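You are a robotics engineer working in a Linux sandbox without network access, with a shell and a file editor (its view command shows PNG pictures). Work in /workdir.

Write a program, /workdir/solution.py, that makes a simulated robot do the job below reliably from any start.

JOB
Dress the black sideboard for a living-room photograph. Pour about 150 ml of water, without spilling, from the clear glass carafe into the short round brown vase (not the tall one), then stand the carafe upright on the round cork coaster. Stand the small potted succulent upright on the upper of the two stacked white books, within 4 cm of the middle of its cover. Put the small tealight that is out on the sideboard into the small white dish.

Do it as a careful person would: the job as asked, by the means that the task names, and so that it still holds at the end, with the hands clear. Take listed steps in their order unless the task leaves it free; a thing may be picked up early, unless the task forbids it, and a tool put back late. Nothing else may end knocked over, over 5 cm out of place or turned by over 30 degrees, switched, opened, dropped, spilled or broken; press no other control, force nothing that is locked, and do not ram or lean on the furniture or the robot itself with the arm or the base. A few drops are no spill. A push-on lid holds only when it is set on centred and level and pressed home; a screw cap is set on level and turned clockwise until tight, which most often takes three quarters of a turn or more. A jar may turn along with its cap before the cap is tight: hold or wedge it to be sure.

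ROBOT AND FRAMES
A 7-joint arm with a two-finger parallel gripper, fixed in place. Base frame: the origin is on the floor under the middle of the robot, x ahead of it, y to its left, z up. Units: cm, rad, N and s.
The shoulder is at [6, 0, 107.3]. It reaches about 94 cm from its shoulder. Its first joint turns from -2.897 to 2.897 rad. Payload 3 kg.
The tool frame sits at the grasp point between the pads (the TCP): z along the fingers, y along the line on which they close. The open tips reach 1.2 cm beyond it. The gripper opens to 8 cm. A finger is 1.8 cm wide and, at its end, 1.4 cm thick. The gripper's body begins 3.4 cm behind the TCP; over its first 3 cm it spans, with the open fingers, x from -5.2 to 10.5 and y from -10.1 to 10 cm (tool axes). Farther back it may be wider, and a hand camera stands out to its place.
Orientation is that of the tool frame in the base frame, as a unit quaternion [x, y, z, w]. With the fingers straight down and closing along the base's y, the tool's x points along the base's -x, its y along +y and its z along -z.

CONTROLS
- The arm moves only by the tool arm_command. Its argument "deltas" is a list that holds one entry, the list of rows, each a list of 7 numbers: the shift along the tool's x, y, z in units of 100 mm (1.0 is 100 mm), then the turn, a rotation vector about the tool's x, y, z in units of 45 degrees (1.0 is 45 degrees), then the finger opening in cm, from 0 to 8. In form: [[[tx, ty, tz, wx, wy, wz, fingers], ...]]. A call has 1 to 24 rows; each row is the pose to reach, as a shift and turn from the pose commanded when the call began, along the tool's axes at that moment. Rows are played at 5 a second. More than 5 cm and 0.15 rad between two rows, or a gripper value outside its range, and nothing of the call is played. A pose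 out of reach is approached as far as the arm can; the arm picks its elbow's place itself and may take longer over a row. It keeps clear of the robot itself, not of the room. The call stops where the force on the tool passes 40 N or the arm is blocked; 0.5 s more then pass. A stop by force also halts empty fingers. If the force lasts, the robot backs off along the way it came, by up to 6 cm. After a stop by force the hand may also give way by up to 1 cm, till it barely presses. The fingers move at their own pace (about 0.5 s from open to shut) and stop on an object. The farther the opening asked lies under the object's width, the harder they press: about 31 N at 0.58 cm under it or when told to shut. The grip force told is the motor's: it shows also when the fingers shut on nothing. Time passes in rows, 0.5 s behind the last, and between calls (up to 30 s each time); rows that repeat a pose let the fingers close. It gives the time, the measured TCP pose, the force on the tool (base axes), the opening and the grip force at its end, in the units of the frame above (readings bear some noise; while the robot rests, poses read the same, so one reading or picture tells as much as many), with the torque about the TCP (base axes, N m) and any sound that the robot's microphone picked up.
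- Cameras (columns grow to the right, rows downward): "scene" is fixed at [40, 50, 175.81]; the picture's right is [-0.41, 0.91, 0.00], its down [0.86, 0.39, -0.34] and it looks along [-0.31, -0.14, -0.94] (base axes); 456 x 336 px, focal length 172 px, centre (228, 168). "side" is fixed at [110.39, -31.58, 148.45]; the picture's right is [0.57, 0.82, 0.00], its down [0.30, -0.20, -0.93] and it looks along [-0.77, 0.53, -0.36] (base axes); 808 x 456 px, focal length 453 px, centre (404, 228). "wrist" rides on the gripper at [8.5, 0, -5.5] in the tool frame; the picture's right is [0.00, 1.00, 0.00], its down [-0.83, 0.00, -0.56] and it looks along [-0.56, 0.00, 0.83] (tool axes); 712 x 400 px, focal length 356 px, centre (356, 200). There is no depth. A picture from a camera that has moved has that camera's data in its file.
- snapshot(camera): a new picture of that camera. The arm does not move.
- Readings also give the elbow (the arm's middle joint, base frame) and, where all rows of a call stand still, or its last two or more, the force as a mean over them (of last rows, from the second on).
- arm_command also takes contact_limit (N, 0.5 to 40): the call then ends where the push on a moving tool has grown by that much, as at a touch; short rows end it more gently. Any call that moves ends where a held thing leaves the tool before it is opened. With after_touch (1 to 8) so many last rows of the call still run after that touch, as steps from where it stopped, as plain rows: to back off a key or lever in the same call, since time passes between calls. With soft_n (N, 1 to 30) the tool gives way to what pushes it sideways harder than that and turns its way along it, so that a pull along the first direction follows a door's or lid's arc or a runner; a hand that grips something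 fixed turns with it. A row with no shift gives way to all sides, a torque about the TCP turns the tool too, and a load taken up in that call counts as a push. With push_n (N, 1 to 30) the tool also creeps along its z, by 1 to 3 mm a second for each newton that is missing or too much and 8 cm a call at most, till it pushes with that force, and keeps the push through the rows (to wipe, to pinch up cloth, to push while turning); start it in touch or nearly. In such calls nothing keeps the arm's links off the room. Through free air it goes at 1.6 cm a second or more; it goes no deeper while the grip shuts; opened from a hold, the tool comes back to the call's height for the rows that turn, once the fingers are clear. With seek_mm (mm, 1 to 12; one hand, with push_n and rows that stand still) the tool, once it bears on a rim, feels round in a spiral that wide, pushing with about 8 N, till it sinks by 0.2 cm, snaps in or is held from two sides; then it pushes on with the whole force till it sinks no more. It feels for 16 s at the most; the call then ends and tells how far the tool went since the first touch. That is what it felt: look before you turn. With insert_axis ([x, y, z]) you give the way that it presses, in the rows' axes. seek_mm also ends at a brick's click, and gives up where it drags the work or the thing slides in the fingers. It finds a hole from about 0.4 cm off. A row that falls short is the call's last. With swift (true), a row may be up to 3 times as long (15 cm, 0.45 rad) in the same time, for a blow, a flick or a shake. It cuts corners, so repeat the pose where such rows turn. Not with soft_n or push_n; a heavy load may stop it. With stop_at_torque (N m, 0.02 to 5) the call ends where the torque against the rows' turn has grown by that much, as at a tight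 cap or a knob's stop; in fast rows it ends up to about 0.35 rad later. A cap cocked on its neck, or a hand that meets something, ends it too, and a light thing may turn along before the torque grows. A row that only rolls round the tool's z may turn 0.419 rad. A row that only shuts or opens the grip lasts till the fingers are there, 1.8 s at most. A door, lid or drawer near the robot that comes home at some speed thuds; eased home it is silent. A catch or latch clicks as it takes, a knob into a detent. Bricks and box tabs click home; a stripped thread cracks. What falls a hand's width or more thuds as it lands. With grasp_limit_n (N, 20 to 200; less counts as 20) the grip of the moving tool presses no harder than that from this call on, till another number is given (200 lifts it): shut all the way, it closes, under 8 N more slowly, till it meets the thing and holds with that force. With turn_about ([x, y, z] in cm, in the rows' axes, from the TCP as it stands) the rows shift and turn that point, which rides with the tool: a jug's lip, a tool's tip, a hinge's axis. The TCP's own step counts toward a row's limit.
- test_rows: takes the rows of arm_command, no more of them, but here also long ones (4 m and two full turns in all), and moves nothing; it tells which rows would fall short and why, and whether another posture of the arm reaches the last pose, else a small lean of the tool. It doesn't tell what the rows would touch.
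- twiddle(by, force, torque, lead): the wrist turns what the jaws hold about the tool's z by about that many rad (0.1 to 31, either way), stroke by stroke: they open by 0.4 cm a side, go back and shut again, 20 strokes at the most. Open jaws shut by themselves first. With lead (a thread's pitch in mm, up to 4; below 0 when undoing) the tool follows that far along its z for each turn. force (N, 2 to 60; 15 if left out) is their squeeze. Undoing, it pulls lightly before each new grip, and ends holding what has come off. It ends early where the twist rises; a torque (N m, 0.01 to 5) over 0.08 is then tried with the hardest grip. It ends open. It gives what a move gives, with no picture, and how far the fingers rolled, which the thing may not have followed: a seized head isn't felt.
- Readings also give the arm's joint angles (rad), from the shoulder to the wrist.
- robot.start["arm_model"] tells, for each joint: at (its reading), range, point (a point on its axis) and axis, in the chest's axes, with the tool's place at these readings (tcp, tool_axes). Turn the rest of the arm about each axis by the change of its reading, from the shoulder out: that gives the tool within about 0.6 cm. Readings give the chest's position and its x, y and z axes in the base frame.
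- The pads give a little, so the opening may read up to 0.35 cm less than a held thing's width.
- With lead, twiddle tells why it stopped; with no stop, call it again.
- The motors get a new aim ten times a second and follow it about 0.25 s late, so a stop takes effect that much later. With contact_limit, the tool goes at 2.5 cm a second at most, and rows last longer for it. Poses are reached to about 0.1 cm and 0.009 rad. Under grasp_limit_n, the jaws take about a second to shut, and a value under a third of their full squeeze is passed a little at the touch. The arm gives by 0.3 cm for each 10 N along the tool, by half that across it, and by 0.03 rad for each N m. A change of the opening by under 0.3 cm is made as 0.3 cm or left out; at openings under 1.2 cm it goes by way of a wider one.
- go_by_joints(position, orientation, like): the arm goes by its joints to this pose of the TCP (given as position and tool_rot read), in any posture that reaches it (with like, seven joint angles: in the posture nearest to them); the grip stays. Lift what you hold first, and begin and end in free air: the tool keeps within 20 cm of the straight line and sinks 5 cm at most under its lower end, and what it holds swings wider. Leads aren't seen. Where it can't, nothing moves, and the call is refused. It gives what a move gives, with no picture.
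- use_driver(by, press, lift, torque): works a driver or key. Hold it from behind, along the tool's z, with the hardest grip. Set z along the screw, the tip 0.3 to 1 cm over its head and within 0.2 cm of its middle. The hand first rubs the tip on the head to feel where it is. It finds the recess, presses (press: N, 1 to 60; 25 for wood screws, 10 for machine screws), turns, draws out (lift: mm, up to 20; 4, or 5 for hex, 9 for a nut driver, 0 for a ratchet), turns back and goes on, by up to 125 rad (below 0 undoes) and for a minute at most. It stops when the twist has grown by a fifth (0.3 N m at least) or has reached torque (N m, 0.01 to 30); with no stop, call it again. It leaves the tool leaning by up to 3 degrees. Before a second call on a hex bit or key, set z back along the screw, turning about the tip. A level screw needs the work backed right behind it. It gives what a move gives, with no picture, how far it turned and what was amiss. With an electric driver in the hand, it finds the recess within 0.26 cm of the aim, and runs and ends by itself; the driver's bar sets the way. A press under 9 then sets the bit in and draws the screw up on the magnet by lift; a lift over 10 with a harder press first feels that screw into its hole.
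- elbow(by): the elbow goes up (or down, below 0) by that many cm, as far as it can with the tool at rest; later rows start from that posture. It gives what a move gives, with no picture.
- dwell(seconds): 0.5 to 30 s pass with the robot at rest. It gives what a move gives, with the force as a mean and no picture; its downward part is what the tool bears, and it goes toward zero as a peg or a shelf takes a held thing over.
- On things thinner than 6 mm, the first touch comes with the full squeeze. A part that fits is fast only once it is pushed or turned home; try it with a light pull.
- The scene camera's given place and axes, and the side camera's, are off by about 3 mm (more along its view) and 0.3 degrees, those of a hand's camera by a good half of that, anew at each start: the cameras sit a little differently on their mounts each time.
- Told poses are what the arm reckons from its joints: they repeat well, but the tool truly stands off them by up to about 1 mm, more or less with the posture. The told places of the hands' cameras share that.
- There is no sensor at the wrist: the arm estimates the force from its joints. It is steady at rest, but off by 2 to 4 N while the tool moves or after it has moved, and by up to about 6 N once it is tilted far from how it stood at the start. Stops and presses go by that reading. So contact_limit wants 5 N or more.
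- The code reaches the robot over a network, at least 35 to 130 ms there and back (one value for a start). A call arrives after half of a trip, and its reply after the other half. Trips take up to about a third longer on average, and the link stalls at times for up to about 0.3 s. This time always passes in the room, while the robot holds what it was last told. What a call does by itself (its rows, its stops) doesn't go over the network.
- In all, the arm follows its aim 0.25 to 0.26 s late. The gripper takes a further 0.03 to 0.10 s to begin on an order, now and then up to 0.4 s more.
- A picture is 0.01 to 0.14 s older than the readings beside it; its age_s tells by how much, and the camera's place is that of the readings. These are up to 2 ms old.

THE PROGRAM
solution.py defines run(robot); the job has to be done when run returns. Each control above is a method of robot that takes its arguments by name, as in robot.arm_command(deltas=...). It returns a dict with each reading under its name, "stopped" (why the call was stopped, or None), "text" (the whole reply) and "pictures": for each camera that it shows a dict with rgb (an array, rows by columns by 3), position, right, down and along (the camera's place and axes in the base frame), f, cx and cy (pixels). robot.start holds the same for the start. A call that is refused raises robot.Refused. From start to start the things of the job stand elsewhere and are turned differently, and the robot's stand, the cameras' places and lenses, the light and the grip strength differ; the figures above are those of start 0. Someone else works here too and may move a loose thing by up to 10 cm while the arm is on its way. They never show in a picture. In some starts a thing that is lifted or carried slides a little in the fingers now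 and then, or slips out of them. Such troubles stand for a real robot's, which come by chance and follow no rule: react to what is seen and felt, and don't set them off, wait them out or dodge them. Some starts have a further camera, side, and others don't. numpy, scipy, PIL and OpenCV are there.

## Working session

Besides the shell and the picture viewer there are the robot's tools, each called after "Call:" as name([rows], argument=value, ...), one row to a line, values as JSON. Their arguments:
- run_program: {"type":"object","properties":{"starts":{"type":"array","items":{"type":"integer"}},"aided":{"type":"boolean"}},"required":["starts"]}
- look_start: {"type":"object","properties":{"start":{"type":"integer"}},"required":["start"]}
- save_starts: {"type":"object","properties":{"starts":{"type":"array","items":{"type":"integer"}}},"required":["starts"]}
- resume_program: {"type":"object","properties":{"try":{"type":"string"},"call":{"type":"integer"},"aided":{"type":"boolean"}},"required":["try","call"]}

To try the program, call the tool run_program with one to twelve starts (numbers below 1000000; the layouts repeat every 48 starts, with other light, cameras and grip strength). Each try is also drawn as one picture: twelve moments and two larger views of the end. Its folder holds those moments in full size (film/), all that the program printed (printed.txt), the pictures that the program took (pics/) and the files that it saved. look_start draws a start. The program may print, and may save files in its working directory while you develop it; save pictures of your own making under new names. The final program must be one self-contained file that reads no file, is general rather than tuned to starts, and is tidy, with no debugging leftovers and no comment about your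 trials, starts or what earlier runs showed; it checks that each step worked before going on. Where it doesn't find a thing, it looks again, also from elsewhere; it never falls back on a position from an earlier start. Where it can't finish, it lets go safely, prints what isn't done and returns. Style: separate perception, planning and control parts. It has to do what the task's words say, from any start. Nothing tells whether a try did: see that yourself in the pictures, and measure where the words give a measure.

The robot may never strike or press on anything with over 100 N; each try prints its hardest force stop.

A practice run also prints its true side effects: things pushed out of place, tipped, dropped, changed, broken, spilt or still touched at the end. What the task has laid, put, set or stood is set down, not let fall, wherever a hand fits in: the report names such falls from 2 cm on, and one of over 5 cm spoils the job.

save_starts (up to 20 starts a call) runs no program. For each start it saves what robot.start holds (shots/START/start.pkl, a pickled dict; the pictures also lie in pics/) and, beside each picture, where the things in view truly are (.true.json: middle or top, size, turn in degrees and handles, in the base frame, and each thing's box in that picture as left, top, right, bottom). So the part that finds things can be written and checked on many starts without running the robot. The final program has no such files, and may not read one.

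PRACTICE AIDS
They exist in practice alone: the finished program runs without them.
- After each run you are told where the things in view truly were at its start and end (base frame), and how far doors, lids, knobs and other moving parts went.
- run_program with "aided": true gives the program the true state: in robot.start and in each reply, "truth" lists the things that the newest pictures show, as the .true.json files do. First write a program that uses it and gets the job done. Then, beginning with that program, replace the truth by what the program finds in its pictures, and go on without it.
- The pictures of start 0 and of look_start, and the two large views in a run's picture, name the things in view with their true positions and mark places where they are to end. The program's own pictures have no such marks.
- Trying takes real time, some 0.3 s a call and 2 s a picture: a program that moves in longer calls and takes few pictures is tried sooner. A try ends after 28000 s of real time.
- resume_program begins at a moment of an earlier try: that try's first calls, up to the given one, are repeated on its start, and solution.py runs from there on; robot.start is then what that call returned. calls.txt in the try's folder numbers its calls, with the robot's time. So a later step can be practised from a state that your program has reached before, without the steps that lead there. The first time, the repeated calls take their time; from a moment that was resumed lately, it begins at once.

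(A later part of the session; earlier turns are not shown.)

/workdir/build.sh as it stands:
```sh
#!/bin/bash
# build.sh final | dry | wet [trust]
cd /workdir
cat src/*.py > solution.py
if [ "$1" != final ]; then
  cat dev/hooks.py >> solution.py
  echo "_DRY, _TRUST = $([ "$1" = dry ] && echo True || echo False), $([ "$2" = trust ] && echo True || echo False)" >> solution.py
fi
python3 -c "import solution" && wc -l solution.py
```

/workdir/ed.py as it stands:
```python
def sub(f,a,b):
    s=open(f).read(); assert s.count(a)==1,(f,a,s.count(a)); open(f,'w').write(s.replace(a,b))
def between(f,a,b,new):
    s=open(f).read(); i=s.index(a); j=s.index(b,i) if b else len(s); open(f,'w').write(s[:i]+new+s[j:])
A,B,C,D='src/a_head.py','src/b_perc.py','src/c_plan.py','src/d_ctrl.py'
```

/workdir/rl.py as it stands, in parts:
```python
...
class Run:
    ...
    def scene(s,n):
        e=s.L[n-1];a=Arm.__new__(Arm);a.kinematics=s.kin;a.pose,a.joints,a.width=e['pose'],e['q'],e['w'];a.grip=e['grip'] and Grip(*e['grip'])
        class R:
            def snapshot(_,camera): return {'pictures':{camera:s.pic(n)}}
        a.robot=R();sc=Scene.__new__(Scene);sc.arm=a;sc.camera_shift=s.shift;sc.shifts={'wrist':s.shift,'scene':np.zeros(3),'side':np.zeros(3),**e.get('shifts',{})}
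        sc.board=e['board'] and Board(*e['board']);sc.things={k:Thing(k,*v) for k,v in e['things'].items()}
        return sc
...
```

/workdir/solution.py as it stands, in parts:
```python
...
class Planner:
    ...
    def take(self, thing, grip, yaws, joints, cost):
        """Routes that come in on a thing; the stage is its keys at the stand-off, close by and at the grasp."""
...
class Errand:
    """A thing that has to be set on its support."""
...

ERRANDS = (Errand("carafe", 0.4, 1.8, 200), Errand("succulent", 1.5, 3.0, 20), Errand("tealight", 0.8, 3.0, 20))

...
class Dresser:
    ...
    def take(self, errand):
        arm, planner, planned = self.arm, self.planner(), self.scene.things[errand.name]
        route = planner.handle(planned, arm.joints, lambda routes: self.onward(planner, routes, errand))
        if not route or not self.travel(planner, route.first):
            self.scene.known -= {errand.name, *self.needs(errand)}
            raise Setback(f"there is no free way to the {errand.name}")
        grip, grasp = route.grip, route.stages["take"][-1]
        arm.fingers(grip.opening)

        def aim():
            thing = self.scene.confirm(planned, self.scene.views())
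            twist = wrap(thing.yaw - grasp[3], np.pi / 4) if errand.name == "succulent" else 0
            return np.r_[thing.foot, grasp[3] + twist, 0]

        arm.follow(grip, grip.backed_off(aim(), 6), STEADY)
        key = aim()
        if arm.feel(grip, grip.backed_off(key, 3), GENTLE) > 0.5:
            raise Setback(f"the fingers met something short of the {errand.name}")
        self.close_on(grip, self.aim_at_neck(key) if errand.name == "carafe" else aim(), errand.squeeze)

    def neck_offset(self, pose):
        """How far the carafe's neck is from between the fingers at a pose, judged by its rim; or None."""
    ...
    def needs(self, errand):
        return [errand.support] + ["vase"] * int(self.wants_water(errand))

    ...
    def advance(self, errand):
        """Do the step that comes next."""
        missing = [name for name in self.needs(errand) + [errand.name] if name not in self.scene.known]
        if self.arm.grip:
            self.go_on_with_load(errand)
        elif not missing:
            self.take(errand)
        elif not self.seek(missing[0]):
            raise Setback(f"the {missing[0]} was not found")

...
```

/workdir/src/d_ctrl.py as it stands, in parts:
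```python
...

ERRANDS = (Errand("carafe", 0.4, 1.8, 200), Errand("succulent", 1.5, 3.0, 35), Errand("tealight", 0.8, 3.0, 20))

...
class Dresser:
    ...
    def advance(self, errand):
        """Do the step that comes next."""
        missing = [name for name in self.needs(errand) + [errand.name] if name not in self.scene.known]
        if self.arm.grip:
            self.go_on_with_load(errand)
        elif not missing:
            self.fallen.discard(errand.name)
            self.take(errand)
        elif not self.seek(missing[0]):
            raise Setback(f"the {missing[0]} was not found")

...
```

```bash
cd /workdir && export OMP_NUM_THREADS=1 OPENBLAS_NUM_THREADS=1 && python3 - <<'E'
from ed import *
sub(D,'Errand("succulent", 1.5, 3.0, 35)','Errand("succulent", 1.5, 3.0, 20)')
sub(D,'''            self.scene.known -= {errand.name, *self.needs(errand)}
''','''            self.scene.known -= {errand.name, *self.needs(errand)}
            self.fallen.discard(errand.name)
''')
sub(D,'''else aim(), errand.squeeze)
''','''else aim(), errand.squeeze)
        self.fallen.discard(errand.name)
''')
sub(D,'''            self.fallen.discard(errand.name)
            self.take(errand)
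''','''            self.take(errand)
''')
E
./build.sh final && awk 'length>120' solution.py; cp solution.py v/final_v2.py; md5sum solution.py; rm -rf src_bak5; cp -r src src_bak5; cat src/b_perc.py
```

```text
1738 solution.py
b6688daa26254e2d0171ae8c87a19537  solution.py


# ======================================================================================
# Perception
# ======================================================================================

# Shades of each colour: ranges of log brightness, log red/green and log green/blue, relative to the sideboard's top.
COLOURS = {
    "white": [((1.05, 2.6), (-0.15, -0.01), (-0.02, 0.17))],
    "cream": [((0.95, 2.2), (-0.09, 0.02), (0.21, 0.40))],
    "leaf": [((-0.5, 1.3), (-0.60, -0.24), (0.12, 0.40))],
    "cork": [((0.55, 1.5), (0.11, 0.30), (0.34, 0.70))],
    "brown": [((-0.1, 0.8), (0.01, 0.16), (0.20, 0.60))],
    "dark brown": [((-1.3, -0.15), (0.09, 0.45), (0.0, 0.55)), ((-0.2, 0.35), (-0.025, 0.12), (0.10, 0.20))],
    "glass": [((0.45, 0.95), (-0.10, 0.00), (0.04, 0.15))],
}
COLOUR_SOFTNESS = (0.15, 0.03, 0.035)
# The left finger in the wrist picture, fully open: its outline and the border of its dark pad.
FINGER_OUTLINE = np.array([(30, 400), (112, 340), (148, 289), (222, 291), (230, 335), (214, 400)], float)
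PAD_BORDERS = (((171.0, 302.0), (146.0, 348.0)), ((151.0, 353.0), (169.5, 388.0)))
PAD_DEPTH = 8.5
RIM = np.array([ring(3.97, 0.05), ring(4.1, -0.05)])  # inner and outer edge of the carafe's mouth
# The succulent's outer leaves: degrees from a narrow side of the rosette, and length.
OUTER_LEAVES = ((6, 4.15), (58, 4.5), (91, 3.95), (143, 4.35), (195, 4.7), (228, 4.05), (280, 4.45), (313, 3.85))


class View:
    """One picture with its camera."""

    def __init__(self, picture, shift=np.zeros(3), opening=None):
        self.rgb = np.asarray(picture["rgb"])
        self.axes = np.array([picture["right"], picture["down"], picture["along"]], float)
        self.eye = np.asarray(picture["position"], float) + shift @ self.axes
        self.f = picture["f"]
        self.centre = np.array([picture["cx"], picture["cy"]], float) - 0.5
        self.on_wrist = opening is not None
        self.free = np.ones(self.rgb.shape[:2], np.uint8)
        self.reference = np.log(np.array([50.5, 45.8, 48.8], np.float32))
        if self.on_wrist:
            left = FINGER_OUTLINE + [(OPEN - opening) / 2 * self.f / PAD_DEPTH, 0]
            for outline in (left, left * [-1, 1] + [2 * self.centre[0], 0]):
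                cv2.fillPoly(self.free, [np.int32(outline - shift[:2] * self.f / PAD_DEPTH)], 0)

    def project(self, points):
        local = (points - self.eye) @ self.axes.T
        depth = local[..., 2]
        pixels = self.centre + self.f * local[..., :2] / np.maximum(depth, 0.5)[..., None]
        return pixels, depth

    def cover(self, points):
        """Leave out the part of the picture that a convex body hides."""
        pixels, depth = self.project(points)
        if (depth > 0.5).sum() > 2:
            cv2.fillConvexPoly(self.free, cv2.convexHull(np.int32(pixels[depth > 0.5])), 0)

    def cover_balls(self, centres, radii):
        """The same for balls, with a margin for what sticks out of them and for the camera's error."""
        for pixel, depth, radius in zip(*self.project(centres), radii + 0.6):
            if depth > radius:
                stretch = np.hypot(1, np.linalg.norm(pixel - self.centre) / self.f)
                cv2.circle(self.free, np.int32(pixel).tolist(), int(stretch * self.f * radius / depth) + 3, 0, -1)

    def lookup(self, points, hidden_from=None):
        """Row, column and visibility of points; `hidden_from` is a depth map of what stands in the way."""
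        pixels, depth = self.project(points)
        height, width = self.free.shape
        col, row = np.moveaxis(np.rint(pixels).astype(int), -1, 0)
        seen = (depth > 1) & (col > 1) & (col < width - 2) & (row > 1) & (row < height - 2)
        col, row = col.clip(0, width - 1), row.clip(0, height - 1)
        seen &= self.free[row, col] > 0
        if hidden_from is not None:
            seen &= depth < hidden_from[row, col]
        return row, col, seen

    def depth_map(self, things):
        depths = np.full(self.free.shape, np.inf, np.float32)
        slabs = []
        for thing in things:
            loops = thing.loops
            for lower, upper in zip(loops, loops[1:]):
                pixels, depth = self.project(np.vstack([lower, upper]))
                if depth.min() > 1:
                    slabs.append((np.percentile(depth, 25), cv2.convexHull(np.int32(pixels))))
        for depth, hull in sorted(slabs, key=lambda slab: -slab[0]):
            cv2.fillConvexPoly(depths, hull, float(depth))
        return cv2.erode(depths, np.ones((3, 3), np.uint8))

    @cached_property
    def log(self):
        return np.log(cv2.GaussianBlur(self.rgb.astype(np.float32), (0, 0), 0.8) + 6)

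    def balance(self, board):
        """Take the sideboard's top as the reference for brightness and colour cast."""
        row, col, seen = self.lookup(board.place(grid(*(BOARD_HALF - 1.5), 0.7)))
        samples = self.log[row[seen], col[seen]]
        if len(samples) > 100:
            level = samples.mean(1)
            bare = level < np.percentile(level, 15) + 0.45
            if np.median(level[bare]) < np.log(100):
                self.reference = np.median(samples[bare], 0)

    def membership(self, colour):
        """From 0 to 1: how well each pixel matches some shade of a colour."""
        red, green, blue = cv2.split(self.log - self.reference)
        features = ((red + green + blue) / 3, red - green, green - blue)
        return np.max([np.prod([np.clip(1 + np.minimum(value - low, high - value) / soft, 0, 1)
                                for value, (low, high), soft in zip(features, shade, COLOUR_SOFTNESS)], 0)
                       for shade in COLOURS[colour]], 0)

    @cached_property
    def gradient_products(self):
        image = cv2.GaussianBlur(np.sqrt(self.rgb.astype(np.float32) + 6), (0, 0), 0.9)
        gx, gy = (cv2.Sobel(image, -1, *order, scale=1 / 8) for order in ((1, 0), (0, 1)))
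        return [product.mean(2) for product in (gx * gx, gx * gy, gy * gy)]

    def edge_strength(self, pixels, normals, half_at=0.15):
        """From 0 to 1: how clearly edges run through the pixels, across the given normals."""
        at = [pixels[..., 1], pixels[..., 0]]
        xx, xy, yy = (map_coordinates(product, at, order=1, mode="nearest") for product in self.gradient_products)
        nx, ny = normals[..., 0], normals[..., 1]
        across = np.maximum(xx * nx * nx + 2 * xy * nx * ny + yy * ny * ny, 0)
        contrast = np.maximum(np.sqrt(across) - 1.5 * np.sqrt(np.maximum(xx + yy - across, 0)), 0)
        return contrast / (contrast + half_at)

    def edge_field(self, blur):
        """The edges as complex numbers: their clearness, at twice the angle that they run at."""
        xx, xy, yy = self.gradient_products
        scale = xx + yy + 0.15 * np.sqrt(xx + yy) + 1e-9
        return cv2.GaussianBlur(np.dstack([yy - xx, -2 * xy]) / scale[..., None], (0, 0), blur) @ [1, 1j]

    def trace(self, polygon, spacing=0.7):
        """Points along a closed polygon, with their normals in the picture."""
        closed = np.vstack([polygon, polygon[:1]])
        run = np.r_[0, np.cumsum(np.linalg.norm(np.diff(closed, axis=0), axis=1))]
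        at = np.linspace(0, run[-1], max(32, int(run[-1] / spacing)), endpoint=False) + 0.1
        points, ahead = (np.column_stack([np.interp(s, run, c) for c in closed.T]) for s in (at, at + 0.02))
        tangents = unit(self.project(ahead)[0] - self.project(points)[0] + 1e-9)
        return points, tangents[:, ::-1] * [1, -1]

    def outline(self, thing):
        """The same along the edges that a thing shows to this camera."""
        if thing.shape.panels:
            parts = [self.trace(thing.place(corners)) for corners in thing.shape.panels]
            return tuple(np.vstack(part) for part in zip(*parts))
        loops, rim = thing.loops, thing.shape.rim
        hulls = []
        for lower, upper in zip(loops, loops[1:]):
            corners = np.vstack([lower, upper])
            pixels = np.float32(self.project(corners)[0])
            order = cv2.convexHull(pixels, returnPoints=False)[:, 0]
            hulls.append((corners[order], pixels[order]))
        parts = [self.trace(loops[-1])] if rim else []
        if thing.shape.brim:
            points, normals = self.trace(thing.place(ring(*thing.shape.brim)), 0.4)
            near = (points - thing.foot)[:, :2] @ unit((self.eye - thing.foot)[:2]) > 1
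            parts.append((points[near], normals[near]))
        for corners, own in hulls:
            points, normals = self.trace(corners)
            beside = self.project(points)[0] + 0.3 * normals
            keep = points[:, 2] < loops[-1][0, 2] - 0.01 if rim else np.ones(len(points), bool)
            for _, other in hulls:
                if other is not own:
                    keep &= [cv2.pointPolygonTest(other, pixel, False) < 0 for pixel in beside.tolist()]
            parts.append((points[keep], normals[keep]))
        return tuple(np.vstack(part) for part in zip(*parts))


def wrist_camera_shift(picture):
    """How far the wrist camera sits off its told place (right, down, along), judged by the open fingers."""
    grey = cv2.GaussianBlur(np.asarray(picture["rgb"], np.float32).mean(2), (0, 0), 1.0)
    offsets = grid(26, 26, 0.5)[:, :2]
    found = []
    for image in (grey, grey[:, ::-1]):
        score = np.ones(len(offsets))
        for start, end in PAD_BORDERS:
            x, y = np.moveaxis(np.linspace(start, end, 20) - 0.5 + offsets[:, None], -1, 0)
            light, dark = (map_coordinates(image, [y, x + d], order=1) for d in (-1.5, 1.5))
            score *= np.maximum((light - dark).mean(1), 0)
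        if score.max() < 50:
            return np.zeros(3)
        found.append(offsets[score.argmax()])
    (left_u, left_v), (right_u, right_v) = found
    spread = picture["cx"] - np.mean(PAD_BORDERS, axis=(0, 1))[0]
    return -PAD_DEPTH / 2 * np.array([(left_u - right_u) / picture["f"], (left_v + right_v) / picture["f"],
                                      (left_u + right_u) / spread])


def find_board(views):
    """Fit the dark top of the sideboard, whose back and ends stand out against wall and floor."""
    reach = 170
    cells = grid(reach, reach, 1.0) + TOP * UP
    total, count = np.zeros(len(cells)), np.zeros(len(cells))
    for view in views:
        level = view.log.mean(2)
        row, col, seen = view.lookup(cells)
        darkness = np.clip((np.percentile(level, 85) - level[row, col] - 0.85) / 0.25, -1, 1)
        total += seen * darkness
        count += seen
    dark = (total / (count + 0.3)).reshape(2 * reach + 1, -1)
    border = rectangle(*BOARD_HALF, 0, 30)
    border = border[border[:, 1] > 1 - BOARD_HALF[1]]
    outward = np.sign(border) * (np.abs(border) > np.r_[BOARD_HALF - 0.01, 1])
    area = grid(*(BOARD_HALF - 2), 6.0)

    def darkness_at(points, shifts, yaw):
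        x, y, _ = np.moveaxis((points + shifts[:, None]) @ turn(UP * yaw).T, -1, 0)
        return map_coordinates(dark, [y + reach, x + reach], order=1).mean(1)

    def best(yaws, shifts_for, band):
        results = []
        for yaw in yaws:
            shifts = shifts_for(yaw)
            score = (darkness_at(area, shifts, yaw) + darkness_at(border - band * outward, shifts, yaw)
                     - darkness_at(border + band * outward, shifts, yaw))
            results.append((score.max(), yaw, turn(UP * yaw) @ shifts[score.argmax()]))
        return max(results, key=lambda result: result[0])

    score, yaw, middle = best(np.radians(np.arange(-180, 180, 4)), lambda _: grid(60, 27, 3.0) + [0, 60, 0], 4.0)
    for span, step, band in ((4, 1.0, 2.0), (1, 0.25, 0.8)):
        score, yaw, middle = best(yaw + np.radians(np.arange(-span, span + step, step)),
                                  lambda a: grid(1.5 * span, span, step) + middle @ turn(UP * a), band)
    return sharpen_board(Board(middle + TOP * UP, yaw), views) if score > 0.7 else None


def sharpen_board(board, views):
    """Move the sideboard's back and ends onto the edges that the wrist camera shows."""
    shifts, fits = grid(3.0, 3.0, 0.25), []
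    for yaw in board.yaw + np.radians(np.arange(-1.6, 1.7, 0.2)):
        turned = replace(board, yaw=yaw)
        score = -np.linalg.norm(shifts, axis=1) - 50 * abs(yaw - board.yaw)
        for view in (view for view in views if view.on_wrist):
            points, normals = view.trace(turned.place(rectangle(*BOARD_HALF, 0)), 1.5)
            moved, behind_front = points + shifts[:, None], turned.local(points)[:, 1] > 1 - BOARD_HALF[1]
            strength = view.edge_strength(view.project(moved)[0], normals, half_at=1.0)
            score += (strength * view.lookup(moved)[2] * behind_front).sum(1)
        fits.append((score.max(), replace(turned, middle=board.middle + shifts[score.argmax()])))
    return max(fits, key=lambda fit: fit[0])[1]


class Finder:
    """Looks for one kind of thing in some views: by colour first, then by its outline."""

    def __init__(self, name, views, others):
        self.name, self.shape, self.views = name, SHAPES[name], views
        self.others = [thing for thing in others if thing.name != name]
        self.hidden = [view.depth_map([t for t in self.others if t.shape.height > 4]) for view in views]
        self.colour = [view.membership(self.shape.colour) for view in views]

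    def colour_score(self, feet, yaw):
        means = []
        for spots in (self.shape.inside, self.shape.outside):
            points = feet[:, None] + spots @ turn(UP * yaw).T
            total, count = 0.0, 0.15
            for view, colour, hidden in zip(self.views, self.colour, self.hidden):
                row, col, seen = view.lookup(points, hidden)
                total = total + (colour[row, col] * seen).mean(1)
                count = count + seen.mean(1)
            means.append(total / count)
        return means[0] - 0.8 * means[1]

    def edge_score(self, thing, shifts, wrist_only):
        total, count = np.zeros(len(shifts)), 0.15
        for view, hidden in zip(self.views, self.hidden):
            if (view.on_wrist or not wrist_only) and view.lookup(np.vstack(thing.loops))[2].any():
                points, normals = view.outline(thing)
                moved = points + shifts[:, None]
                seen = view.lookup(moved, hidden)[2]
                total += (view.edge_strength(view.project(moved)[0], normals) * seen).mean(1)
                count = count + seen.mean(1)
        return total / count

    def visibility(self, thing):
        """The share of the thing, and of its outline, that the best view shows."""
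        spots, shares = thing.place(self.shape.inside), [0.0]
        for view, hidden in zip(self.views, self.hidden):
            share = view.lookup(spots, hidden)[2].mean()
            if share:
                shares.append(min(share, view.lookup(view.outline(thing)[0], hidden)[2].mean()))
        return max(shares)

    def colouring(self, fit):
        return self.colour_score(fit.foot[None], fit.yaw)[0]

    def merit(self, fit):
        return fit.quality + 0.5 * self.colouring(fit)

    def convincing(self, fit):
        return fit.quality > self.shape.edges_needed[int(self.colouring(fit) > 0.1)]

    def refine(self, thing, span, step, wrist_only=False):
        shifts = grid(span, span, step)
        turns = np.linspace(-0.05, 0.05, 7) * span if self.shape.boxes else [0.0]
        fits = []
        for change in turns:
            turned = replace(thing, yaw=thing.yaw + change)
            score = self.edge_score(turned, shifts, wrist_only)
            fits.append(replace(turned, foot=thing.foot + shifts[score.argmax()], quality=score.max()))
        return max(fits, key=lambda fit: fit.quality)

    def polish(self, rough):
        fine = self.refine(self.refine(rough, 0.7, 0.14, True), 0.15, 0.03, True)
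        return fine if fine.quality > 0.7 * rough.quality else rough

    def search(self, feet, yaws=(0.0,), guesses=()):
        """The best fit with its foot at or near one of `feet` or of some guesses, or None."""
        for other in self.others:
            if other.shape.height > 1.5:
                clear = (other.distance(feet + 2 * UP) > 0.5 * self.shape.radius) | (feet[:, 2] != other.foot[2])
                feet = feet[clear] if clear.any() else feet
        scores = np.array([self.colour_score(feet, yaw) for yaw in yaws])
        score, best_yaw = scores.max(0), np.asarray(yaws)[scores.argmax(0)]
        floor = max(0.1, 0.5 * score.max())
        span, step = min(3.0, 0.55 * self.shape.radius), 0.4 if self.shape.boxes else min(0.25, self.shape.radius / 20)
        fits = [self.refine(guess, 1.2, min(step, 0.15)) for guess in guesses]
        while len(fits) < 4 and score.max() > floor:
            peak = score.argmax()
            fits.append(self.refine(Thing(self.name, feet[peak], best_yaw[peak]), span, step))
            score[np.linalg.norm(feet - feet[peak], axis=1) < 1.5 * span] = 0
        return next(filter(self.convincing, map(self.polish, sorted(fits, key=self.merit, reverse=True))), None)


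def find_anywhere(name, views, board, others):
    shape = SHAPES[name]
    step = 2.0 if shape.boxes else min(1.5, 0.4 * shape.radius)
    feet = board.place(grid(*(BOARD_HALF - 0.5 * shape.radius), step))
    yaws = board.yaw + np.radians(np.arange(-90, 90, 10)) if shape.boxes else (0.0,)
    return Finder(name, views, others).search(feet, yaws)


def seated(name, feet, others):
    """Places for a thing's foot, brought to the height of the sideboard or of the thing's support."""
    feet = feet * [1, 1, 0] + TOP * UP
    for support in (other for other in others if other.name == GOES_ON.get(name)):
        feet[support.distance(feet + (support.shape.height - 0.1) * UP) < 0, 2] += support.shape.seat
    return feet


def find_near(thing, views, board, others, radius=12):
    """A thing at or around the place where it is thought to be, or None."""
    step = 1.5 if thing.shape.boxes else min(1.0, 0.3 * thing.shape.radius)
    yaws = thing.yaw + np.radians(np.arange(-30, 31, 10)) if thing.shape.boxes else (0.0,)
    feet = thing.foot + grid(radius, radius, step)
    feet = seated(thing.name, np.vstack([thing.foot, feet[board.holds(feet, 0.5 * thing.shape.radius)]]), others)
    return Finder(thing.name, views, others).search(feet, yaws, [replace(thing, foot=feet[0])])


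def find_moved(thing, views, board, others):
    """Where a thing is now, if the views show clearly that it has left its place; otherwise None."""
    finder = Finder(thing.name, views, others)
    needed = 0.8
    if finder.visibility(thing) > 0.6:
        stayed = finder.refine(thing, 1.2, 0.2)
        if stayed.quality > 0.6 and finder.merit(stayed) > 0.85:
            return None
        needed = finder.merit(stayed) + 0.2
    elif thing.name not in ("coaster", "dish"):  # their places are often hidden by what is brought to them
        return None
    new = find_near(thing, views, board, others)
    moved = new and np.linalg.norm(new.foot - thing.foot) > 2 and finder.visibility(new) > 0.4 \
        and new.quality > 0.45 and finder.merit(new) > needed
    return new if moved else None


def mouth_in_view(vase, view):
    """Whether a close picture shows the rim of the vase's mouth where it is expected."""
    points, normals = view.trace(vase.loops[-1], 0.25)
    moved = points + grid(1.0, 1.0, 0.05)[:, None]
    seen = view.lookup(moved)[2]
    return ((view.edge_strength(view.project(moved)[0], normals) * seen).sum(1) / (seen.sum(1) + 8)).max() > 0.33


def align_with_leaves(succulent, views):
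    """The succulent with its yaw across a narrow side of the rosette, judged by the outline of its leaves."""
    degrees, radii = np.arange(360), np.arange(3.45, 4.7, 0.08)[:, None]
    pattern = np.max([length - 0.055 * np.abs(wrap(degrees - angle, 360)) for angle, length in OUTER_LEAVES], 0) > radii
    pattern = pattern - pattern.mean(1, keepdims=True)
    points = succulent.foot + radii[..., None] * heading(np.radians(degrees)) + 7.2 * UP
    score = np.zeros(360)
    for view in views:
        row, col, seen = view.lookup(points)
        red, green, _ = np.moveaxis(view.log[row, col] - view.reference, -1, 0)
        leaf = np.clip((green - red - 0.15) / 0.15, 0, 1)
        leaf = (leaf - (leaf * seen).sum(1, keepdims=True) / (seen.sum(1, keepdims=True) + 1)) * seen
        spectrum = (np.fft.rfft(leaf) * np.fft.rfft(pattern).conj()).sum(0)
        spectrum[:3] = 0
        sight = view.eye - succulent.foot
        score += np.fft.irfft(spectrum) * unit(sight)[2] ** 4 * view.f / np.linalg.norm(sight)
    return replace(succulent, yaw=np.radians(score.argmax()))


def rim_slide(view, position, frame, grip, random):
    """The shift and turn of the carafe's rim, in its own axes, from where a grip at a pose would have it; or None."""
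    middle = position + frame @ grip.in_tool(SHAPES["carafe"].height * UP)

    def score(slides, edges):
        flat = slides.reshape(-1, 6)
        points = RIM @ turn(-flat[:, 3:])[:, None] + flat[:, None, None, :3]
        pixels = view.project(middle + points @ (grip.frame @ frame.T))[0] @ [1, 1j]
        tangents = np.roll(pixels, 1, 2) - np.roll(pixels, -1, 2)
        row, col = np.rint(pixels.imag).astype(int), np.rint(pixels.real).astype(int)
        within, lengths = (row >= 0) & (col >= 0) & (row < edges.shape[0]) & (col < edges.shape[1]), np.abs(tangents)
        along = (edges[row * within, col * within] * tangents.conj() ** 2).real / lengths
        return ((along * within).sum((1, 2)) / (lengths * (0.7 * within + 0.3)).sum((1, 2))).reshape(slides.shape[:-1])

    slides = np.mgrid[-1:1.6:0.25, -0.6:0.7:0.2, -4.25:1.1:0.25, 0:1, -0.12:0.13:0.06, 0:1].reshape(6, -1).T
    slides = np.vstack([np.zeros((8, 6)), slides[np.argsort(-score(slides, view.edge_field(7)))]])
    for chains, blur in ((40, 5), (24, 3), (12, 1.8), (6, 1.0)):
        slides, edges = slides[:chains], view.edge_field(blur)
        for _ in range(4):
            tries = slides + 0.014 * blur * random.normal(0, [1, 0.6, 1, 0.15, 0.25, 0], (480 // chains, chains, 6))
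            tries[0] = slides
            scores = score(tries, edges)
            slides = tries[scores.argmax(0), np.arange(chains)][np.argsort(-scores.max(0))]
    return (slides[0, :3], turn(slides[0, 3:])) if scores.max() > 0.28 else None


class PourGauge:
    """Estimates the water poured, by weighting many guesses.

    The arm's force reading has a bias that drifts and that changes with each move, so it shows only the flow while
    the arm rests. A model of the flow over the lip bridges the moves.
    """
    COUNT = 40000
    RATE = 0.3   # the flow over the lip, as a share of the excess per second
    NOISE = 1.5  # typical change of the reading from one weighing to the next, in ml

    def __init__(self, time, degrees, random):
        self.time, self.degrees, self.random = time, degrees, random
        self.excess = random.uniform(-950, 0, self.COUNT)  # ml above what the tilted carafe can hold
        self.size = random.normal(1, 0.05, self.COUNT)
        self.rate = self.RATE * random.lognormal(0, 0.1, self.COUNT)
        self.total, self.misfit = np.zeros((2, self.COUNT))
        self.force, self.samples = np.zeros(3), 0

    @property
    def per_degree(self):
        """How many ml less the carafe holds if it is tilted one degree farther."""
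        return 30.0 - 1.3 * (self.degrees - 87)

    def outflow(self, seconds):
        return np.maximum(self.excess, 0) * (1 - np.exp(-self.rate * seconds))

    def advance(self, time):
        out = self.outflow(max(time - self.time, 0))
        self.time, self.total, self.excess = time, self.total + out, self.excess - out
        return out

    def weights(self, sharpness=1.0):
        weights = np.exp(sharpness * (self.misfit.min() - self.misfit))
        return weights / weights.sum()

    def weighed(self, time, newtons):
        """Take in a force reading. Water changes it only upward, so a sideways change tells of a jump in the bias."""
        out, force = self.advance(time), np.asarray(newtons) / 0.00981
        if self.samples:
            change = force - self.force
            noise = max(self.NOISE, 0.4 * np.linalg.norm(change[:2]))
            self.misfit += 2 * np.log1p(((change[2] - out) / noise) ** 2 / 3)
        self.force, self.samples = force, self.samples + 1

    def tilted(self, time, degrees):
        """Take in a move. Some unlikely guesses are kept, since what looked like a flow may prove to be drift."""
        self.advance(time)
        pick = self.random.choice(self.COUNT, self.COUNT, p=self.weights(0.5))
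        self.size, self.rate, self.total = self.size[pick], self.rate[pick], self.total[pick]
        sag = np.minimum(3 * self.random.standard_t(3, self.COUNT), 20)  # the carafe may give in the fingers
        self.excess = self.excess[pick] + (degrees - self.degrees) * self.per_degree * self.size + sag
        self.misfit, self.degrees, self.samples = 0.5 * self.misfit[pick], degrees, 0

    def poured(self, seconds_ahead=0.0):
        """Millilitres poured by now, or by some time later if the tilt stays."""
        return self.weights() @ (self.total + self.outflow(seconds_ahead))

    def settled(self):
        """Whether the flow has surely died down since the last move."""
        return self.samples > 2 and self.weights() @ (self.excess > 4) < 0.02
```

Call:
run_program(starts=[132,133,134,135,136,137,138,139,140,141,142,143])

```text
start 132: the program ran to its end; ended at 308 s after 246 calls; force stops 0; side effects: none; picture: runs/025_start132/film.png
truly, at the start (base frame, cm): carafe middle [39.8, 15.3, 110.8], turned 63.0 degrees; round vase middle [10.5, 59.5, 106.7], turned -135.0 degrees; coaster middle [50.4, 34.4, 98.5], turned -13.0 degrees; succulent middle [55.5, 5.6, 103.4], turned -66.0 degrees; travel guide middle [25.8, 44.7, 102.7], turned -41.0 degrees; tealight middle [69.2, -16.7, 99.0], turned 51.0 degrees; trinket dish middle [61.5, 22.3, 99.4], turned -152.0 degrees
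truly, at the end (base frame, cm): carafe middle [50.5, 34.3, 111.4], turned -2.0 degrees; round vase middle [10.5, 59.5, 106.7], turned -135.0 degrees; coaster middle [50.3, 34.4, 98.5], turned -13.0 degrees; succulent middle [25.9, 44.8, 109.4], turned 39.0 degrees; travel guide middle [25.8, 44.7, 102.7], turned -41.0 degrees; tealight middle [61.7, 22.3, 99.8], turned -107.0 degrees; trinket dish middle [61.5, 22.3, 99.4], turned -152.0 degrees
truly, parts that move: radio volume knob turns from 0 (shut) to 270 (open) degrees: 0 at the start, 0 to 0 on the way, 0 at the end; radio tuning knob turns from 0 (shut) to 270 (open) degrees: 0 at the start, 0 to 0 on the way, 0 at the end; travel guide cover turns from 0 (shut) to 178 (open) degrees: -0 at the start, -0 to -0 on the way, -0 at the end; gardening book cover turns from 0 (shut) to 178 (open) degrees: -0 at the start, -0 to -0 on the way, -0 at the end; top drawer slides from 0 (shut) to 300 (open) mm: 0 at the start, 0 to 0 on the way, 0 at the end
Done, with about 151 ml poured.

start 133: the program ran to its end; ended at 330 s after 282 calls; force stops 0; side effects: none; picture: runs/025_start133/film.png
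truly, at the start (base frame, cm): carafe middle [50.0, 12.3, 110.8], turned 0.0 degrees; round vase middle [45.1, 62.5, 106.7], turned -178.0 degrees; coaster middle [70.2, 3.1, 98.5], turned -129.0 degrees; succulent middle [53.4, -11.3, 103.4], turned -113.0 degrees; travel guide middle [54.9, 37.3, 102.7], turned -86.0 degrees; tealight middle [46.4, 2.3, 99.0], turned 145.0 degrees; trinket dish middle [74.2, -13.5, 99.4], turned 28.0 degrees
truly, at the end (base frame, cm): carafe middle [70.3, 3.0, 111.4], turned -49.0 degrees; round vase middle [45.1, 62.5, 106.7], turned -179.0 degrees; coaster middle [70.2, 3.1, 98.5], turned -129.0 degrees; succulent middle [55.2, 37.2, 109.4], turned -77.0 degrees; travel guide middle [54.9, 37.3, 102.7], turned -86.0 degrees; tealight middle [74.4, -13.8, 99.8], turned 131.0 degrees; trinket dish middle [74.3, -13.6, 99.4], turned 29.0 degrees
truly, parts that move: travel guide cover turns from 0 (shut) to 178 (open) degrees: -0 at the start, -0 to -0 on the way, -0 at the end; gardening book cover turns from 0 (shut) to 178 (open) degrees: -0 at the start, -0 to -0 on the way, -0 at the end; radio volume knob turns from 0 (shut) to 270 (open) degrees: 0 at the start, 0 to 0 on the way, 0 at the end; radio tuning knob turns from 0 (shut) to 270 (open) degrees: 0 at the start, 0 to 0 on the way, 0 at the end; top drawer slides from 0 (shut) to 300 (open) mm: 0 at the start, 0 to 0 on the way, 0 at the end
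Setback: the succulent slipped out of the fingers.
Done, with about 159 ml poured.

start 134: the program ran to its end; ended at 378 s after 327 calls; force stops 0; side effects: none; picture: runs/025_start134/film.png
truly, at the start (base frame, cm): carafe middle [36.9, 37.2, 110.8], turned 153.0 degrees; round vase middle [2.6, 76.6, 106.7], turned 144.0 degrees; coaster middle [49.9, 51.8, 98.5], turned 64.0 degrees; succulent middle [57.1, 13.0, 103.4], turned -32.0 degrees; travel guide middle [20.4, 62.7, 102.7], turned -41.0 degrees; tealight middle [72.5, 0.0, 99.0], turned 32.0 degrees; trinket dish middle [63.9, 32.7, 99.4], turned 144.0 degrees
truly, at the end (base frame, cm): carafe middle [50.3, 51.4, 111.4], turned 167.0 degrees; round vase middle [2.6, 76.6, 106.7], turned 144.0 degrees; coaster middle [49.9, 51.9, 98.5], turned 64.0 degrees; succulent middle [20.5, 62.5, 109.4], turned 19.0 degrees; travel guide middle [20.4, 62.7, 102.7], turned -41.0 degrees; tealight middle [63.8, 32.8, 99.8], turned -29.0 degrees; trinket dish middle [63.9, 32.7, 99.4], turned 144.0 degrees
truly, parts that move: travel guide cover turns from 0 (shut) to 178 (open) degrees: -0 at the start, -0 to -0 on the way, -0 at the end; gardening book cover turns from 0 (shut) to 178 (open) degrees: -0 at the start, -0 to -0 on the way, -0 at the end; top drawer slides from 0 (shut) to 300 (open) mm: 0 at the start, 0 to 0 on the way, 0 at the end; radio volume knob turns from 0 (shut) to 270 (open) degrees: 0 at the start, 0 to 0 on the way, 0 at the end; radio tuning knob turns from 0 (shut) to 270 (open) degrees: 0 at the start, 0 to 0 on the way, 0 at the end
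Setback: the succulent is not where it was.
Done, with about 154 ml poured.

start 135: the program ran to its end; ended at 327 s after 267 calls; force stops 0; side effects: none; picture: runs/025_start135/film.png
truly, at the start (base frame, cm): carafe middle [35.1, 34.1, 110.8], turned 174.0 degrees; round vase middle [11.6, 91.8, 106.7], turned -36.0 degrees; coaster middle [47.5, 57.3, 98.5], turned 81.0 degrees; succulent middle [51.0, 25.9, 103.4], turned 124.0 degrees; travel guide middle [19.8, 57.8, 102.7], turned -41.0 degrees; tealight middle [64.5, 10.9, 99.0], turned 71.0 degrees; trinket dish middle [64.4, 37.7, 99.4], turned -179.0 degrees
truly, at the end (base frame, cm): carafe middle [47.6, 57.3, 111.4], turned -146.0 degrees; round vase middle [11.6, 91.8, 106.7], turned -36.0 degrees; coaster middle [47.5, 57.3, 98.5], turned 81.0 degrees; succulent middle [19.6, 57.9, 109.4], turned 141.0 degrees; travel guide middle [19.8, 57.8, 102.7], turned -41.0 degrees; tealight middle [64.1, 37.6, 99.8], turned 64.0 degrees; trinket dish middle [64.4, 37.7, 99.4], turned -179.0 degrees
truly, parts that move: travel guide cover turns from 0 (shut) to 178 (open) degrees: -0 at the start, -0 to -0 on the way, -0 at the end; gardening book cover turns from 0 (shut) to 178 (open) degrees: -0 at the start, -0 to -0 on the way, -0 at the end; top drawer slides from 0 (shut) to 300 (open) mm: 0 at the start, 0 to 0 on the way, 0 at the end; radio volume knob turns from 0 (shut) to 270 (open) degrees: 0 at the start, 0 to 0 on the way, 0 at the end; radio tuning knob turns from 0 (shut) to 270 (open) degrees: 0 at the start, 0 to 0 on the way, 0 at the end
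Done, with about 154 ml poured.

start 136: the program ran to its end; ended at 304 s after 257 calls; force stops 0; side effects: none; picture: runs/025_start136/film.png
truly, at the start (base frame, cm): carafe middle [43.8, 6.1, 110.8], turned -157.0 degrees; round vase middle [48.2, 54.4, 106.7], turned -83.0 degrees; coaster middle [66.0, 5.8, 98.5], turned -16.0 degrees; succulent middle [41.7, -36.8, 103.4], turned 166.0 degrees; travel guide middle [49.9, 29.5, 102.7], turned -86.0 degrees; tealight middle [35.3, -23.8, 99.0], turned 8.0 degrees; trinket dish middle [59.0, -10.7, 99.4], turned 71.0 degrees
truly, at the end (base frame, cm): carafe middle [65.6, 6.1, 111.4], turned 151.0 degrees; round vase middle [48.2, 54.4, 106.7], turned -84.0 degrees; coaster middle [66.0, 5.8, 98.5], turned -17.0 degrees; succulent middle [50.0, 29.3, 109.4], turned -144.0 degrees; travel guide middle [49.9, 29.5, 102.7], turned -86.0 degrees; tealight middle [58.8, -10.5, 99.8], turned -9.0 degrees; trinket dish middle [59.0, -10.7, 99.4], turned 71.0 degrees
truly, parts that move: travel guide cover turns from 0 (shut) to 178 (open) degrees: -0 at the start, -0 to -0 on the way, -0 at the end; gardening book cover turns from 0 (shut) to 178 (open) degrees: -0 at the start, -0 to -0 on the way, -0 at the end; radio volume knob turns from 0 (shut) to 270 (open) degrees: 0 at the start, 0 to 0 on the way, 0 at the end; top drawer slides from 0 (shut) to 300 (open) mm: 0 at the start, 0 to 0 on the way, 0 at the end; radio tuning knob turns from 0 (shut) to 270 (open) degrees: 0 at the start, 0 to 0 on the way, 0 at the end
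Done, with about 150 ml poured.

start 137: the program ran to its end; ended at 342 s after 287 calls; force stops 0; side effects: none; picture: runs/025_start137/film.png
truly, at the start (base frame, cm): carafe middle [53.3, 29.4, 110.8], turned -25.0 degrees; round vase middle [24.3, 77.5, 106.7], turned 134.0 degrees; coaster middle [68.2, 40.5, 98.5], turned 170.0 degrees; succulent middle [64.1, 19.0, 103.4], turned 0.0 degrees; travel guide middle [34.3, 50.4, 102.7], turned -41.0 degrees; tealight middle [77.9, -12.2, 99.0], turned -178.0 degrees; trinket dish middle [79.7, 23.7, 99.4], turned 120.0 degrees
truly, at the end (base frame, cm): carafe middle [68.5, 40.6, 111.4], turned 1.0 degrees; round vase middle [24.3, 77.5, 106.7], turned 133.0 degrees; coaster middle [68.2, 40.5, 98.5], turned 170.0 degrees; succulent middle [34.5, 50.6, 109.4], turned 57.0 degrees; travel guide middle [34.3, 50.4, 102.7], turned -41.0 degrees; tealight middle [79.5, 23.6, 99.8], turned -151.0 degrees; trinket dish middle [79.7, 23.7, 99.4], turned 120.0 degrees
truly, parts that move: travel guide cover turns from 0 (shut) to 178 (open) degrees: -0 at the start, -0 to -0 on the way, -0 at the end; gardening book cover turns from 0 (shut) to 178 (open) degrees: -0 at the start, -0 to -0 on the way, -0 at the end; top drawer slides from 0 (shut) to 300 (open) mm: 0 at the start, 0 to 0 on the way, 0 at the end; radio volume knob turns from 0 (shut) to 270 (open) degrees: 0 at the start, 0 to 0 on the way, 0 at the end; radio tuning knob turns from 0 (shut) to 270 (open) degrees: 0 at the start, 0 to 0 on the way, 0 at the end
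Setback: the carafe slid in the fingers.
Done, with about 156 ml poured.

start 138: the program ran to its end; ended at 442 s after 379 calls; force stops 0; side effects: none; picture: runs/025_start138/film.png
truly, at the start (base frame, cm): carafe middle [47.0, 21.3, 110.8], turned -142.0 degrees; round vase middle [19.5, 76.7, 106.7], turned -51.0 degrees; coaster middle [51.3, 37.7, 98.5], turned 45.0 degrees; succulent middle [53.9, 9.3, 103.4], turned -153.0 degrees; travel guide middle [24.4, 46.1, 102.7], turned -41.0 degrees; tealight middle [63.5, -5.4, 99.0], turned 139.0 degrees; trinket dish middle [68.2, 27.4, 99.4], turned 93.0 degrees
truly, at the end (base frame, cm): carafe middle [51.5, 37.9, 111.4], turned -121.0 degrees; round vase middle [19.5, 76.7, 106.7], turned -51.0 degrees; coaster middle [51.3, 37.7, 98.5], turned 45.0 degrees; succulent middle [24.2, 45.9, 109.4], turned -147.0 degrees; travel guide middle [24.4, 46.1, 102.7], turned -41.0 degrees; tealight middle [68.3, 27.3, 99.8], turned 159.0 degrees; trinket dish middle [68.2, 27.4, 99.4], turned 93.0 degrees
truly, parts that move: radio volume knob turns from 0 (shut) to 270 (open) degrees: 0 at the start, 0 to 0 on the way, 0 at the end; travel guide cover turns from 0 (shut) to 178 (open) degrees: -0 at the start, -0 to -0 on the way, -0 at the end; gardening book cover turns from 0 (shut) to 178 (open) degrees: -0 at the start, -0 to -0 on the way, -0 at the end; top drawer slides from 0 (shut) to 300 (open) mm: 0 at the start, 0 to 0 on the way, 0 at the end; radio tuning knob turns from 0 (shut) to 270 (open) degrees: 0 at the start, 0 to 0 on the way, 0 at the end
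Setback: the carafe slid in the fingers.
Setback: there is no free way to the carafe.
Setback: the arm was stopped on its way.
Setback: the succulent slipped out of the fingers.
Setback: the succulent moved.
Setback: the succulent slipped out of the fingers.
Done, with about 151 ml poured.

start 139: the program ran to its end; ended at 314 s after 246 calls; force stops 0; side effects: none; picture: runs/025_start139/film.png
truly, at the start (base frame, cm): carafe middle [42.8, 26.7, 110.8], turned -179.0 degrees; round vase middle [6.2, 64.6, 106.7], turned 151.0 degrees; coaster middle [54.8, 48.2, 98.5], turned -135.0 degrees; succulent middle [52.5, 14.0, 103.4], turned -33.0 degrees; travel guide middle [26.3, 51.2, 102.7], turned -41.0 degrees; tealight middle [78.9, -11.9, 99.0], turned 101.0 degrees; trinket dish middle [71.5, 26.7, 99.4], turned -87.0 degrees; travel guide cover middle [26.6, 51.5, 104.0], turned to -0.0 degrees (shut 0.0, open 178.0)
truly, at the end (base frame, cm): carafe middle [54.8, 48.0, 111.4], turned 152.0 degrees; round vase middle [6.2, 64.6, 106.7], turned 151.0 degrees; coaster middle [54.8, 48.1, 98.5], turned -135.0 degrees; succulent middle [26.2, 51.2, 109.4], turned 33.0 degrees; travel guide middle [26.3, 51.2, 102.7], turned -41.0 degrees; tealight middle [71.5, 26.5, 99.8], turned 145.0 degrees; trinket dish middle [71.5, 26.7, 99.4], turned -87.0 degrees
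truly, parts that move: travel guide cover turns from 0 (shut) to 178 (open) degrees: -0 at the start, -0 to -0 on the way, -0 at the end; gardening book cover turns from 0 (shut) to 178 (open) degrees: -0 at the start, -0 to -0 on the way, -0 at the end; radio volume knob turns from 0 (shut) to 270 (open) degrees: 0 at the start, 0 to 0 on the way, 0 at the end; top drawer slides from 0 (shut) to 300 (open) mm: 0 at the start, 0 to 0 on the way, 0 at the end; radio tuning knob turns from 0 (shut) to 270 (open) degrees: 0 at the start, 0 to 0 on the way, 0 at the end
Setback: the tealight is not where it was.
Done, with about 150 ml poured.

start 140: the program ran to its end; ended at 313 s after 271 calls; force stops 0; side effects: none; picture: runs/025_start140/film.png
truly, at the start (base frame, cm): carafe middle [31.4, 40.3, 110.8], turned -74.0 degrees; round vase middle [0.8, 83.2, 106.7], turned -60.0 degrees; coaster middle [42.0, 57.1, 98.5], turned -54.0 degrees; succulent middle [48.8, 28.0, 103.4], turned -167.0 degrees; travel guide middle [13.3, 62.8, 102.7], turned -41.0 degrees; tealight middle [55.0, 13.3, 99.0], turned 132.0 degrees; trinket dish middle [52.7, 46.0, 99.4], turned -51.0 degrees
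truly, at the end (base frame, cm): carafe middle [42.0, 57.5, 111.4], turned -77.0 degrees; round vase middle [0.8, 83.2, 106.7], turned -60.0 degrees; coaster middle [42.0, 57.1, 98.5], turned -54.0 degrees; succulent middle [13.6, 62.8, 109.4], turned -132.0 degrees; travel guide middle [13.3, 62.8, 102.7], turned -41.0 degrees; tealight middle [52.4, 46.0, 99.8], turned 177.0 degrees; trinket dish middle [52.7, 46.0, 99.4], turned -51.0 degrees
truly, parts that move: travel guide cover turns from 0 (shut) to 178 (open) degrees: -0 at the start, -0 to -0 on the way, -0 at the end; gardening book cover turns from 0 (shut) to 178 (open) degrees: -0 at the start, -0 to -0 on the way, -0 at the end; top drawer slides from 0 (shut) to 300 (open) mm: 0 at the start, 0 to 0 on the way, 0 at the end; radio volume knob turns from 0 (shut) to 270 (open) degrees: 0 at the start, 0 to 0 on the way, 0 at the end; radio tuning knob turns from 0 (shut) to 270 (open) degrees: 0 at the start, 0 to 0 on the way, 0 at the end
Done, with about 150 ml poured.

start 141: the program ran to its end; ended at 351 s after 306 calls; force stops 0; side effects: none; picture: runs/025_start141/film.png
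truly, at the start (base frame, cm): carafe middle [52.5, 29.7, 110.8], turned 175.0 degrees; round vase middle [20.6, 72.1, 106.7], turned -156.0 degrees; coaster middle [66.7, 44.3, 98.5], turned 29.0 degrees; succulent middle [71.2, -2.9, 103.4], turned 136.0 degrees; travel guide middle [33.6, 51.0, 102.7], turned -41.0 degrees; tealight middle [73.0, 8.9, 99.0], turned 111.0 degrees; trinket dish middle [77.1, 29.8, 99.4], turned -68.0 degrees
truly, at the end (base frame, cm): carafe middle [66.7, 43.9, 111.4], turned -155.0 degrees; round vase middle [20.6, 72.1, 106.7], turned -156.0 degrees; coaster middle [66.7, 44.3, 98.5], turned 29.0 degrees; succulent middle [33.8, 51.0, 109.4], turned -159.0 degrees; travel guide middle [33.6, 51.0, 102.7], turned -41.0 degrees; tealight middle [77.0, 29.6, 99.8], turned 156.0 degrees; trinket dish middle [77.0, 29.8, 99.4], turned -68.0 degrees
truly, parts that move: radio volume knob turns from 0 (shut) to 270 (open) degrees: 0 at the start, 0 to 0 on the way, 0 at the end; radio tuning knob turns from 0 (shut) to 270 (open) degrees: 0 at the start, 0 to 0 on the way, 0 at the end; travel guide cover turns from 0 (shut) to 178 (open) degrees: -0 at the start, -0 to -0 on the way, -0 at the end; gardening book cover turns from 0 (shut) to 178 (open) degrees: -0 at the start, -0 to -0 on the way, -0 at the end; top drawer slides from 0 (shut) to 300 (open) mm: 0 at the start, 0 to 0 on the way, 0 at the end
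Done, with about 155 ml poured.

start 142: the program ran to its end; ended at 297 s after 255 calls; force stops 0; side effects: none; picture: runs/025_start142/film.png
truly, at the start (base frame, cm): carafe middle [35.8, 34.8, 110.8], turned -163.0 degrees; round vase middle [5.7, 86.3, 106.7], turned 45.0 degrees; coaster middle [50.9, 58.0, 98.5], turned 45.0 degrees; succulent middle [45.4, 20.6, 103.4], turned 55.0 degrees; travel guide middle [23.9, 66.4, 102.7], turned -41.0 degrees; tealight middle [61.2, 24.6, 99.0], turned -99.0 degrees; trinket dish middle [61.2, 46.5, 99.4], turned 18.0 degrees
truly, at the end (base frame, cm): carafe middle [50.8, 58.0, 111.4], turned -145.0 degrees; round vase middle [5.7, 86.3, 106.7], turned 45.0 degrees; coaster middle [50.9, 58.0, 98.5], turned 45.0 degrees; succulent middle [23.8, 66.4, 109.4], turned 42.0 degrees; travel guide middle [23.9, 66.4, 102.7], turned -41.0 degrees; tealight middle [61.2, 46.2, 99.8], turned -68.0 degrees; trinket dish middle [61.2, 46.5, 99.4], turned 18.0 degrees
truly, parts that move: radio volume knob turns from 0 (shut) to 270 (open) degrees: 0 at the start, 0 to 0 on the way, 0 at the end; radio tuning knob turns from 0 (shut) to 270 (open) degrees: 0 at the start, 0 to 0 on the way, 0 at the end; travel guide cover turns from 0 (shut) to 178 (open) degrees: -0 at the start, -0 to -0 on the way, -0 at the end; gardening book cover turns from 0 (shut) to 178 (open) degrees: -0 at the start, -0 to -0 on the way, -0 at the end; top drawer slides from 0 (shut) to 300 (open) mm: 0 at the start, 0 to 0 on the way, 0 at the end
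Done, with about 156 ml poured.

start 143: the program ran to its end; ended at 392 s after 316 calls; force stops 0; side effects: none; picture: runs/025_start143/film.png
truly, at the start (base frame, cm): carafe middle [33.0, 34.4, 110.8], turned 21.0 degrees; round vase middle [-2.1, 77.6, 106.7], turned -27.0 degrees; coaster middle [43.2, 53.0, 98.5], turned 45.0 degrees; succulent middle [42.0, 19.5, 103.4], turned 180.0 degrees; travel guide middle [16.2, 61.3, 102.7], turned -41.0 degrees; tealight middle [48.9, 30.8, 99.0], turned 76.0 degrees; trinket dish middle [56.3, 43.6, 99.4], turned -10.0 degrees
truly, at the end (base frame, cm): carafe middle [43.4, 52.9, 111.4], turned 67.0 degrees; round vase middle [-2.1, 77.6, 106.7], turned -28.0 degrees; coaster middle [43.2, 53.0, 98.5], turned 45.0 degrees; succulent middle [16.0, 61.4, 109.4], turned -128.0 degrees; travel guide middle [16.2, 61.3, 102.7], turned -41.0 degrees; tealight middle [56.0, 43.7, 99.8], turned 6.0 degrees; trinket dish middle [56.3, 43.6, 99.4], turned -10.0 degrees
truly, parts that move: travel guide cover turns from 0 (shut) to 178 (open) degrees: -0 at the start, -0 to -0 on the way, -0 at the end; gardening book cover turns from 0 (shut) to 178 (open) degrees: -0 at the start, -0 to -0 on the way, -0 at the end; radio tuning knob turns from 0 (shut) to 270 (open) degrees: 0 at the start, 0 to 0 on the way, 0 at the end; radio volume knob turns from 0 (shut) to 270 (open) degrees: 0 at the start, 0 to 0 on the way, 0 at the end; top drawer slides from 0 (shut) to 300 (open) mm: 0 at the start, 0 to 0 on the way, 0 at the end
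Done, with about 148 ml poured.
```

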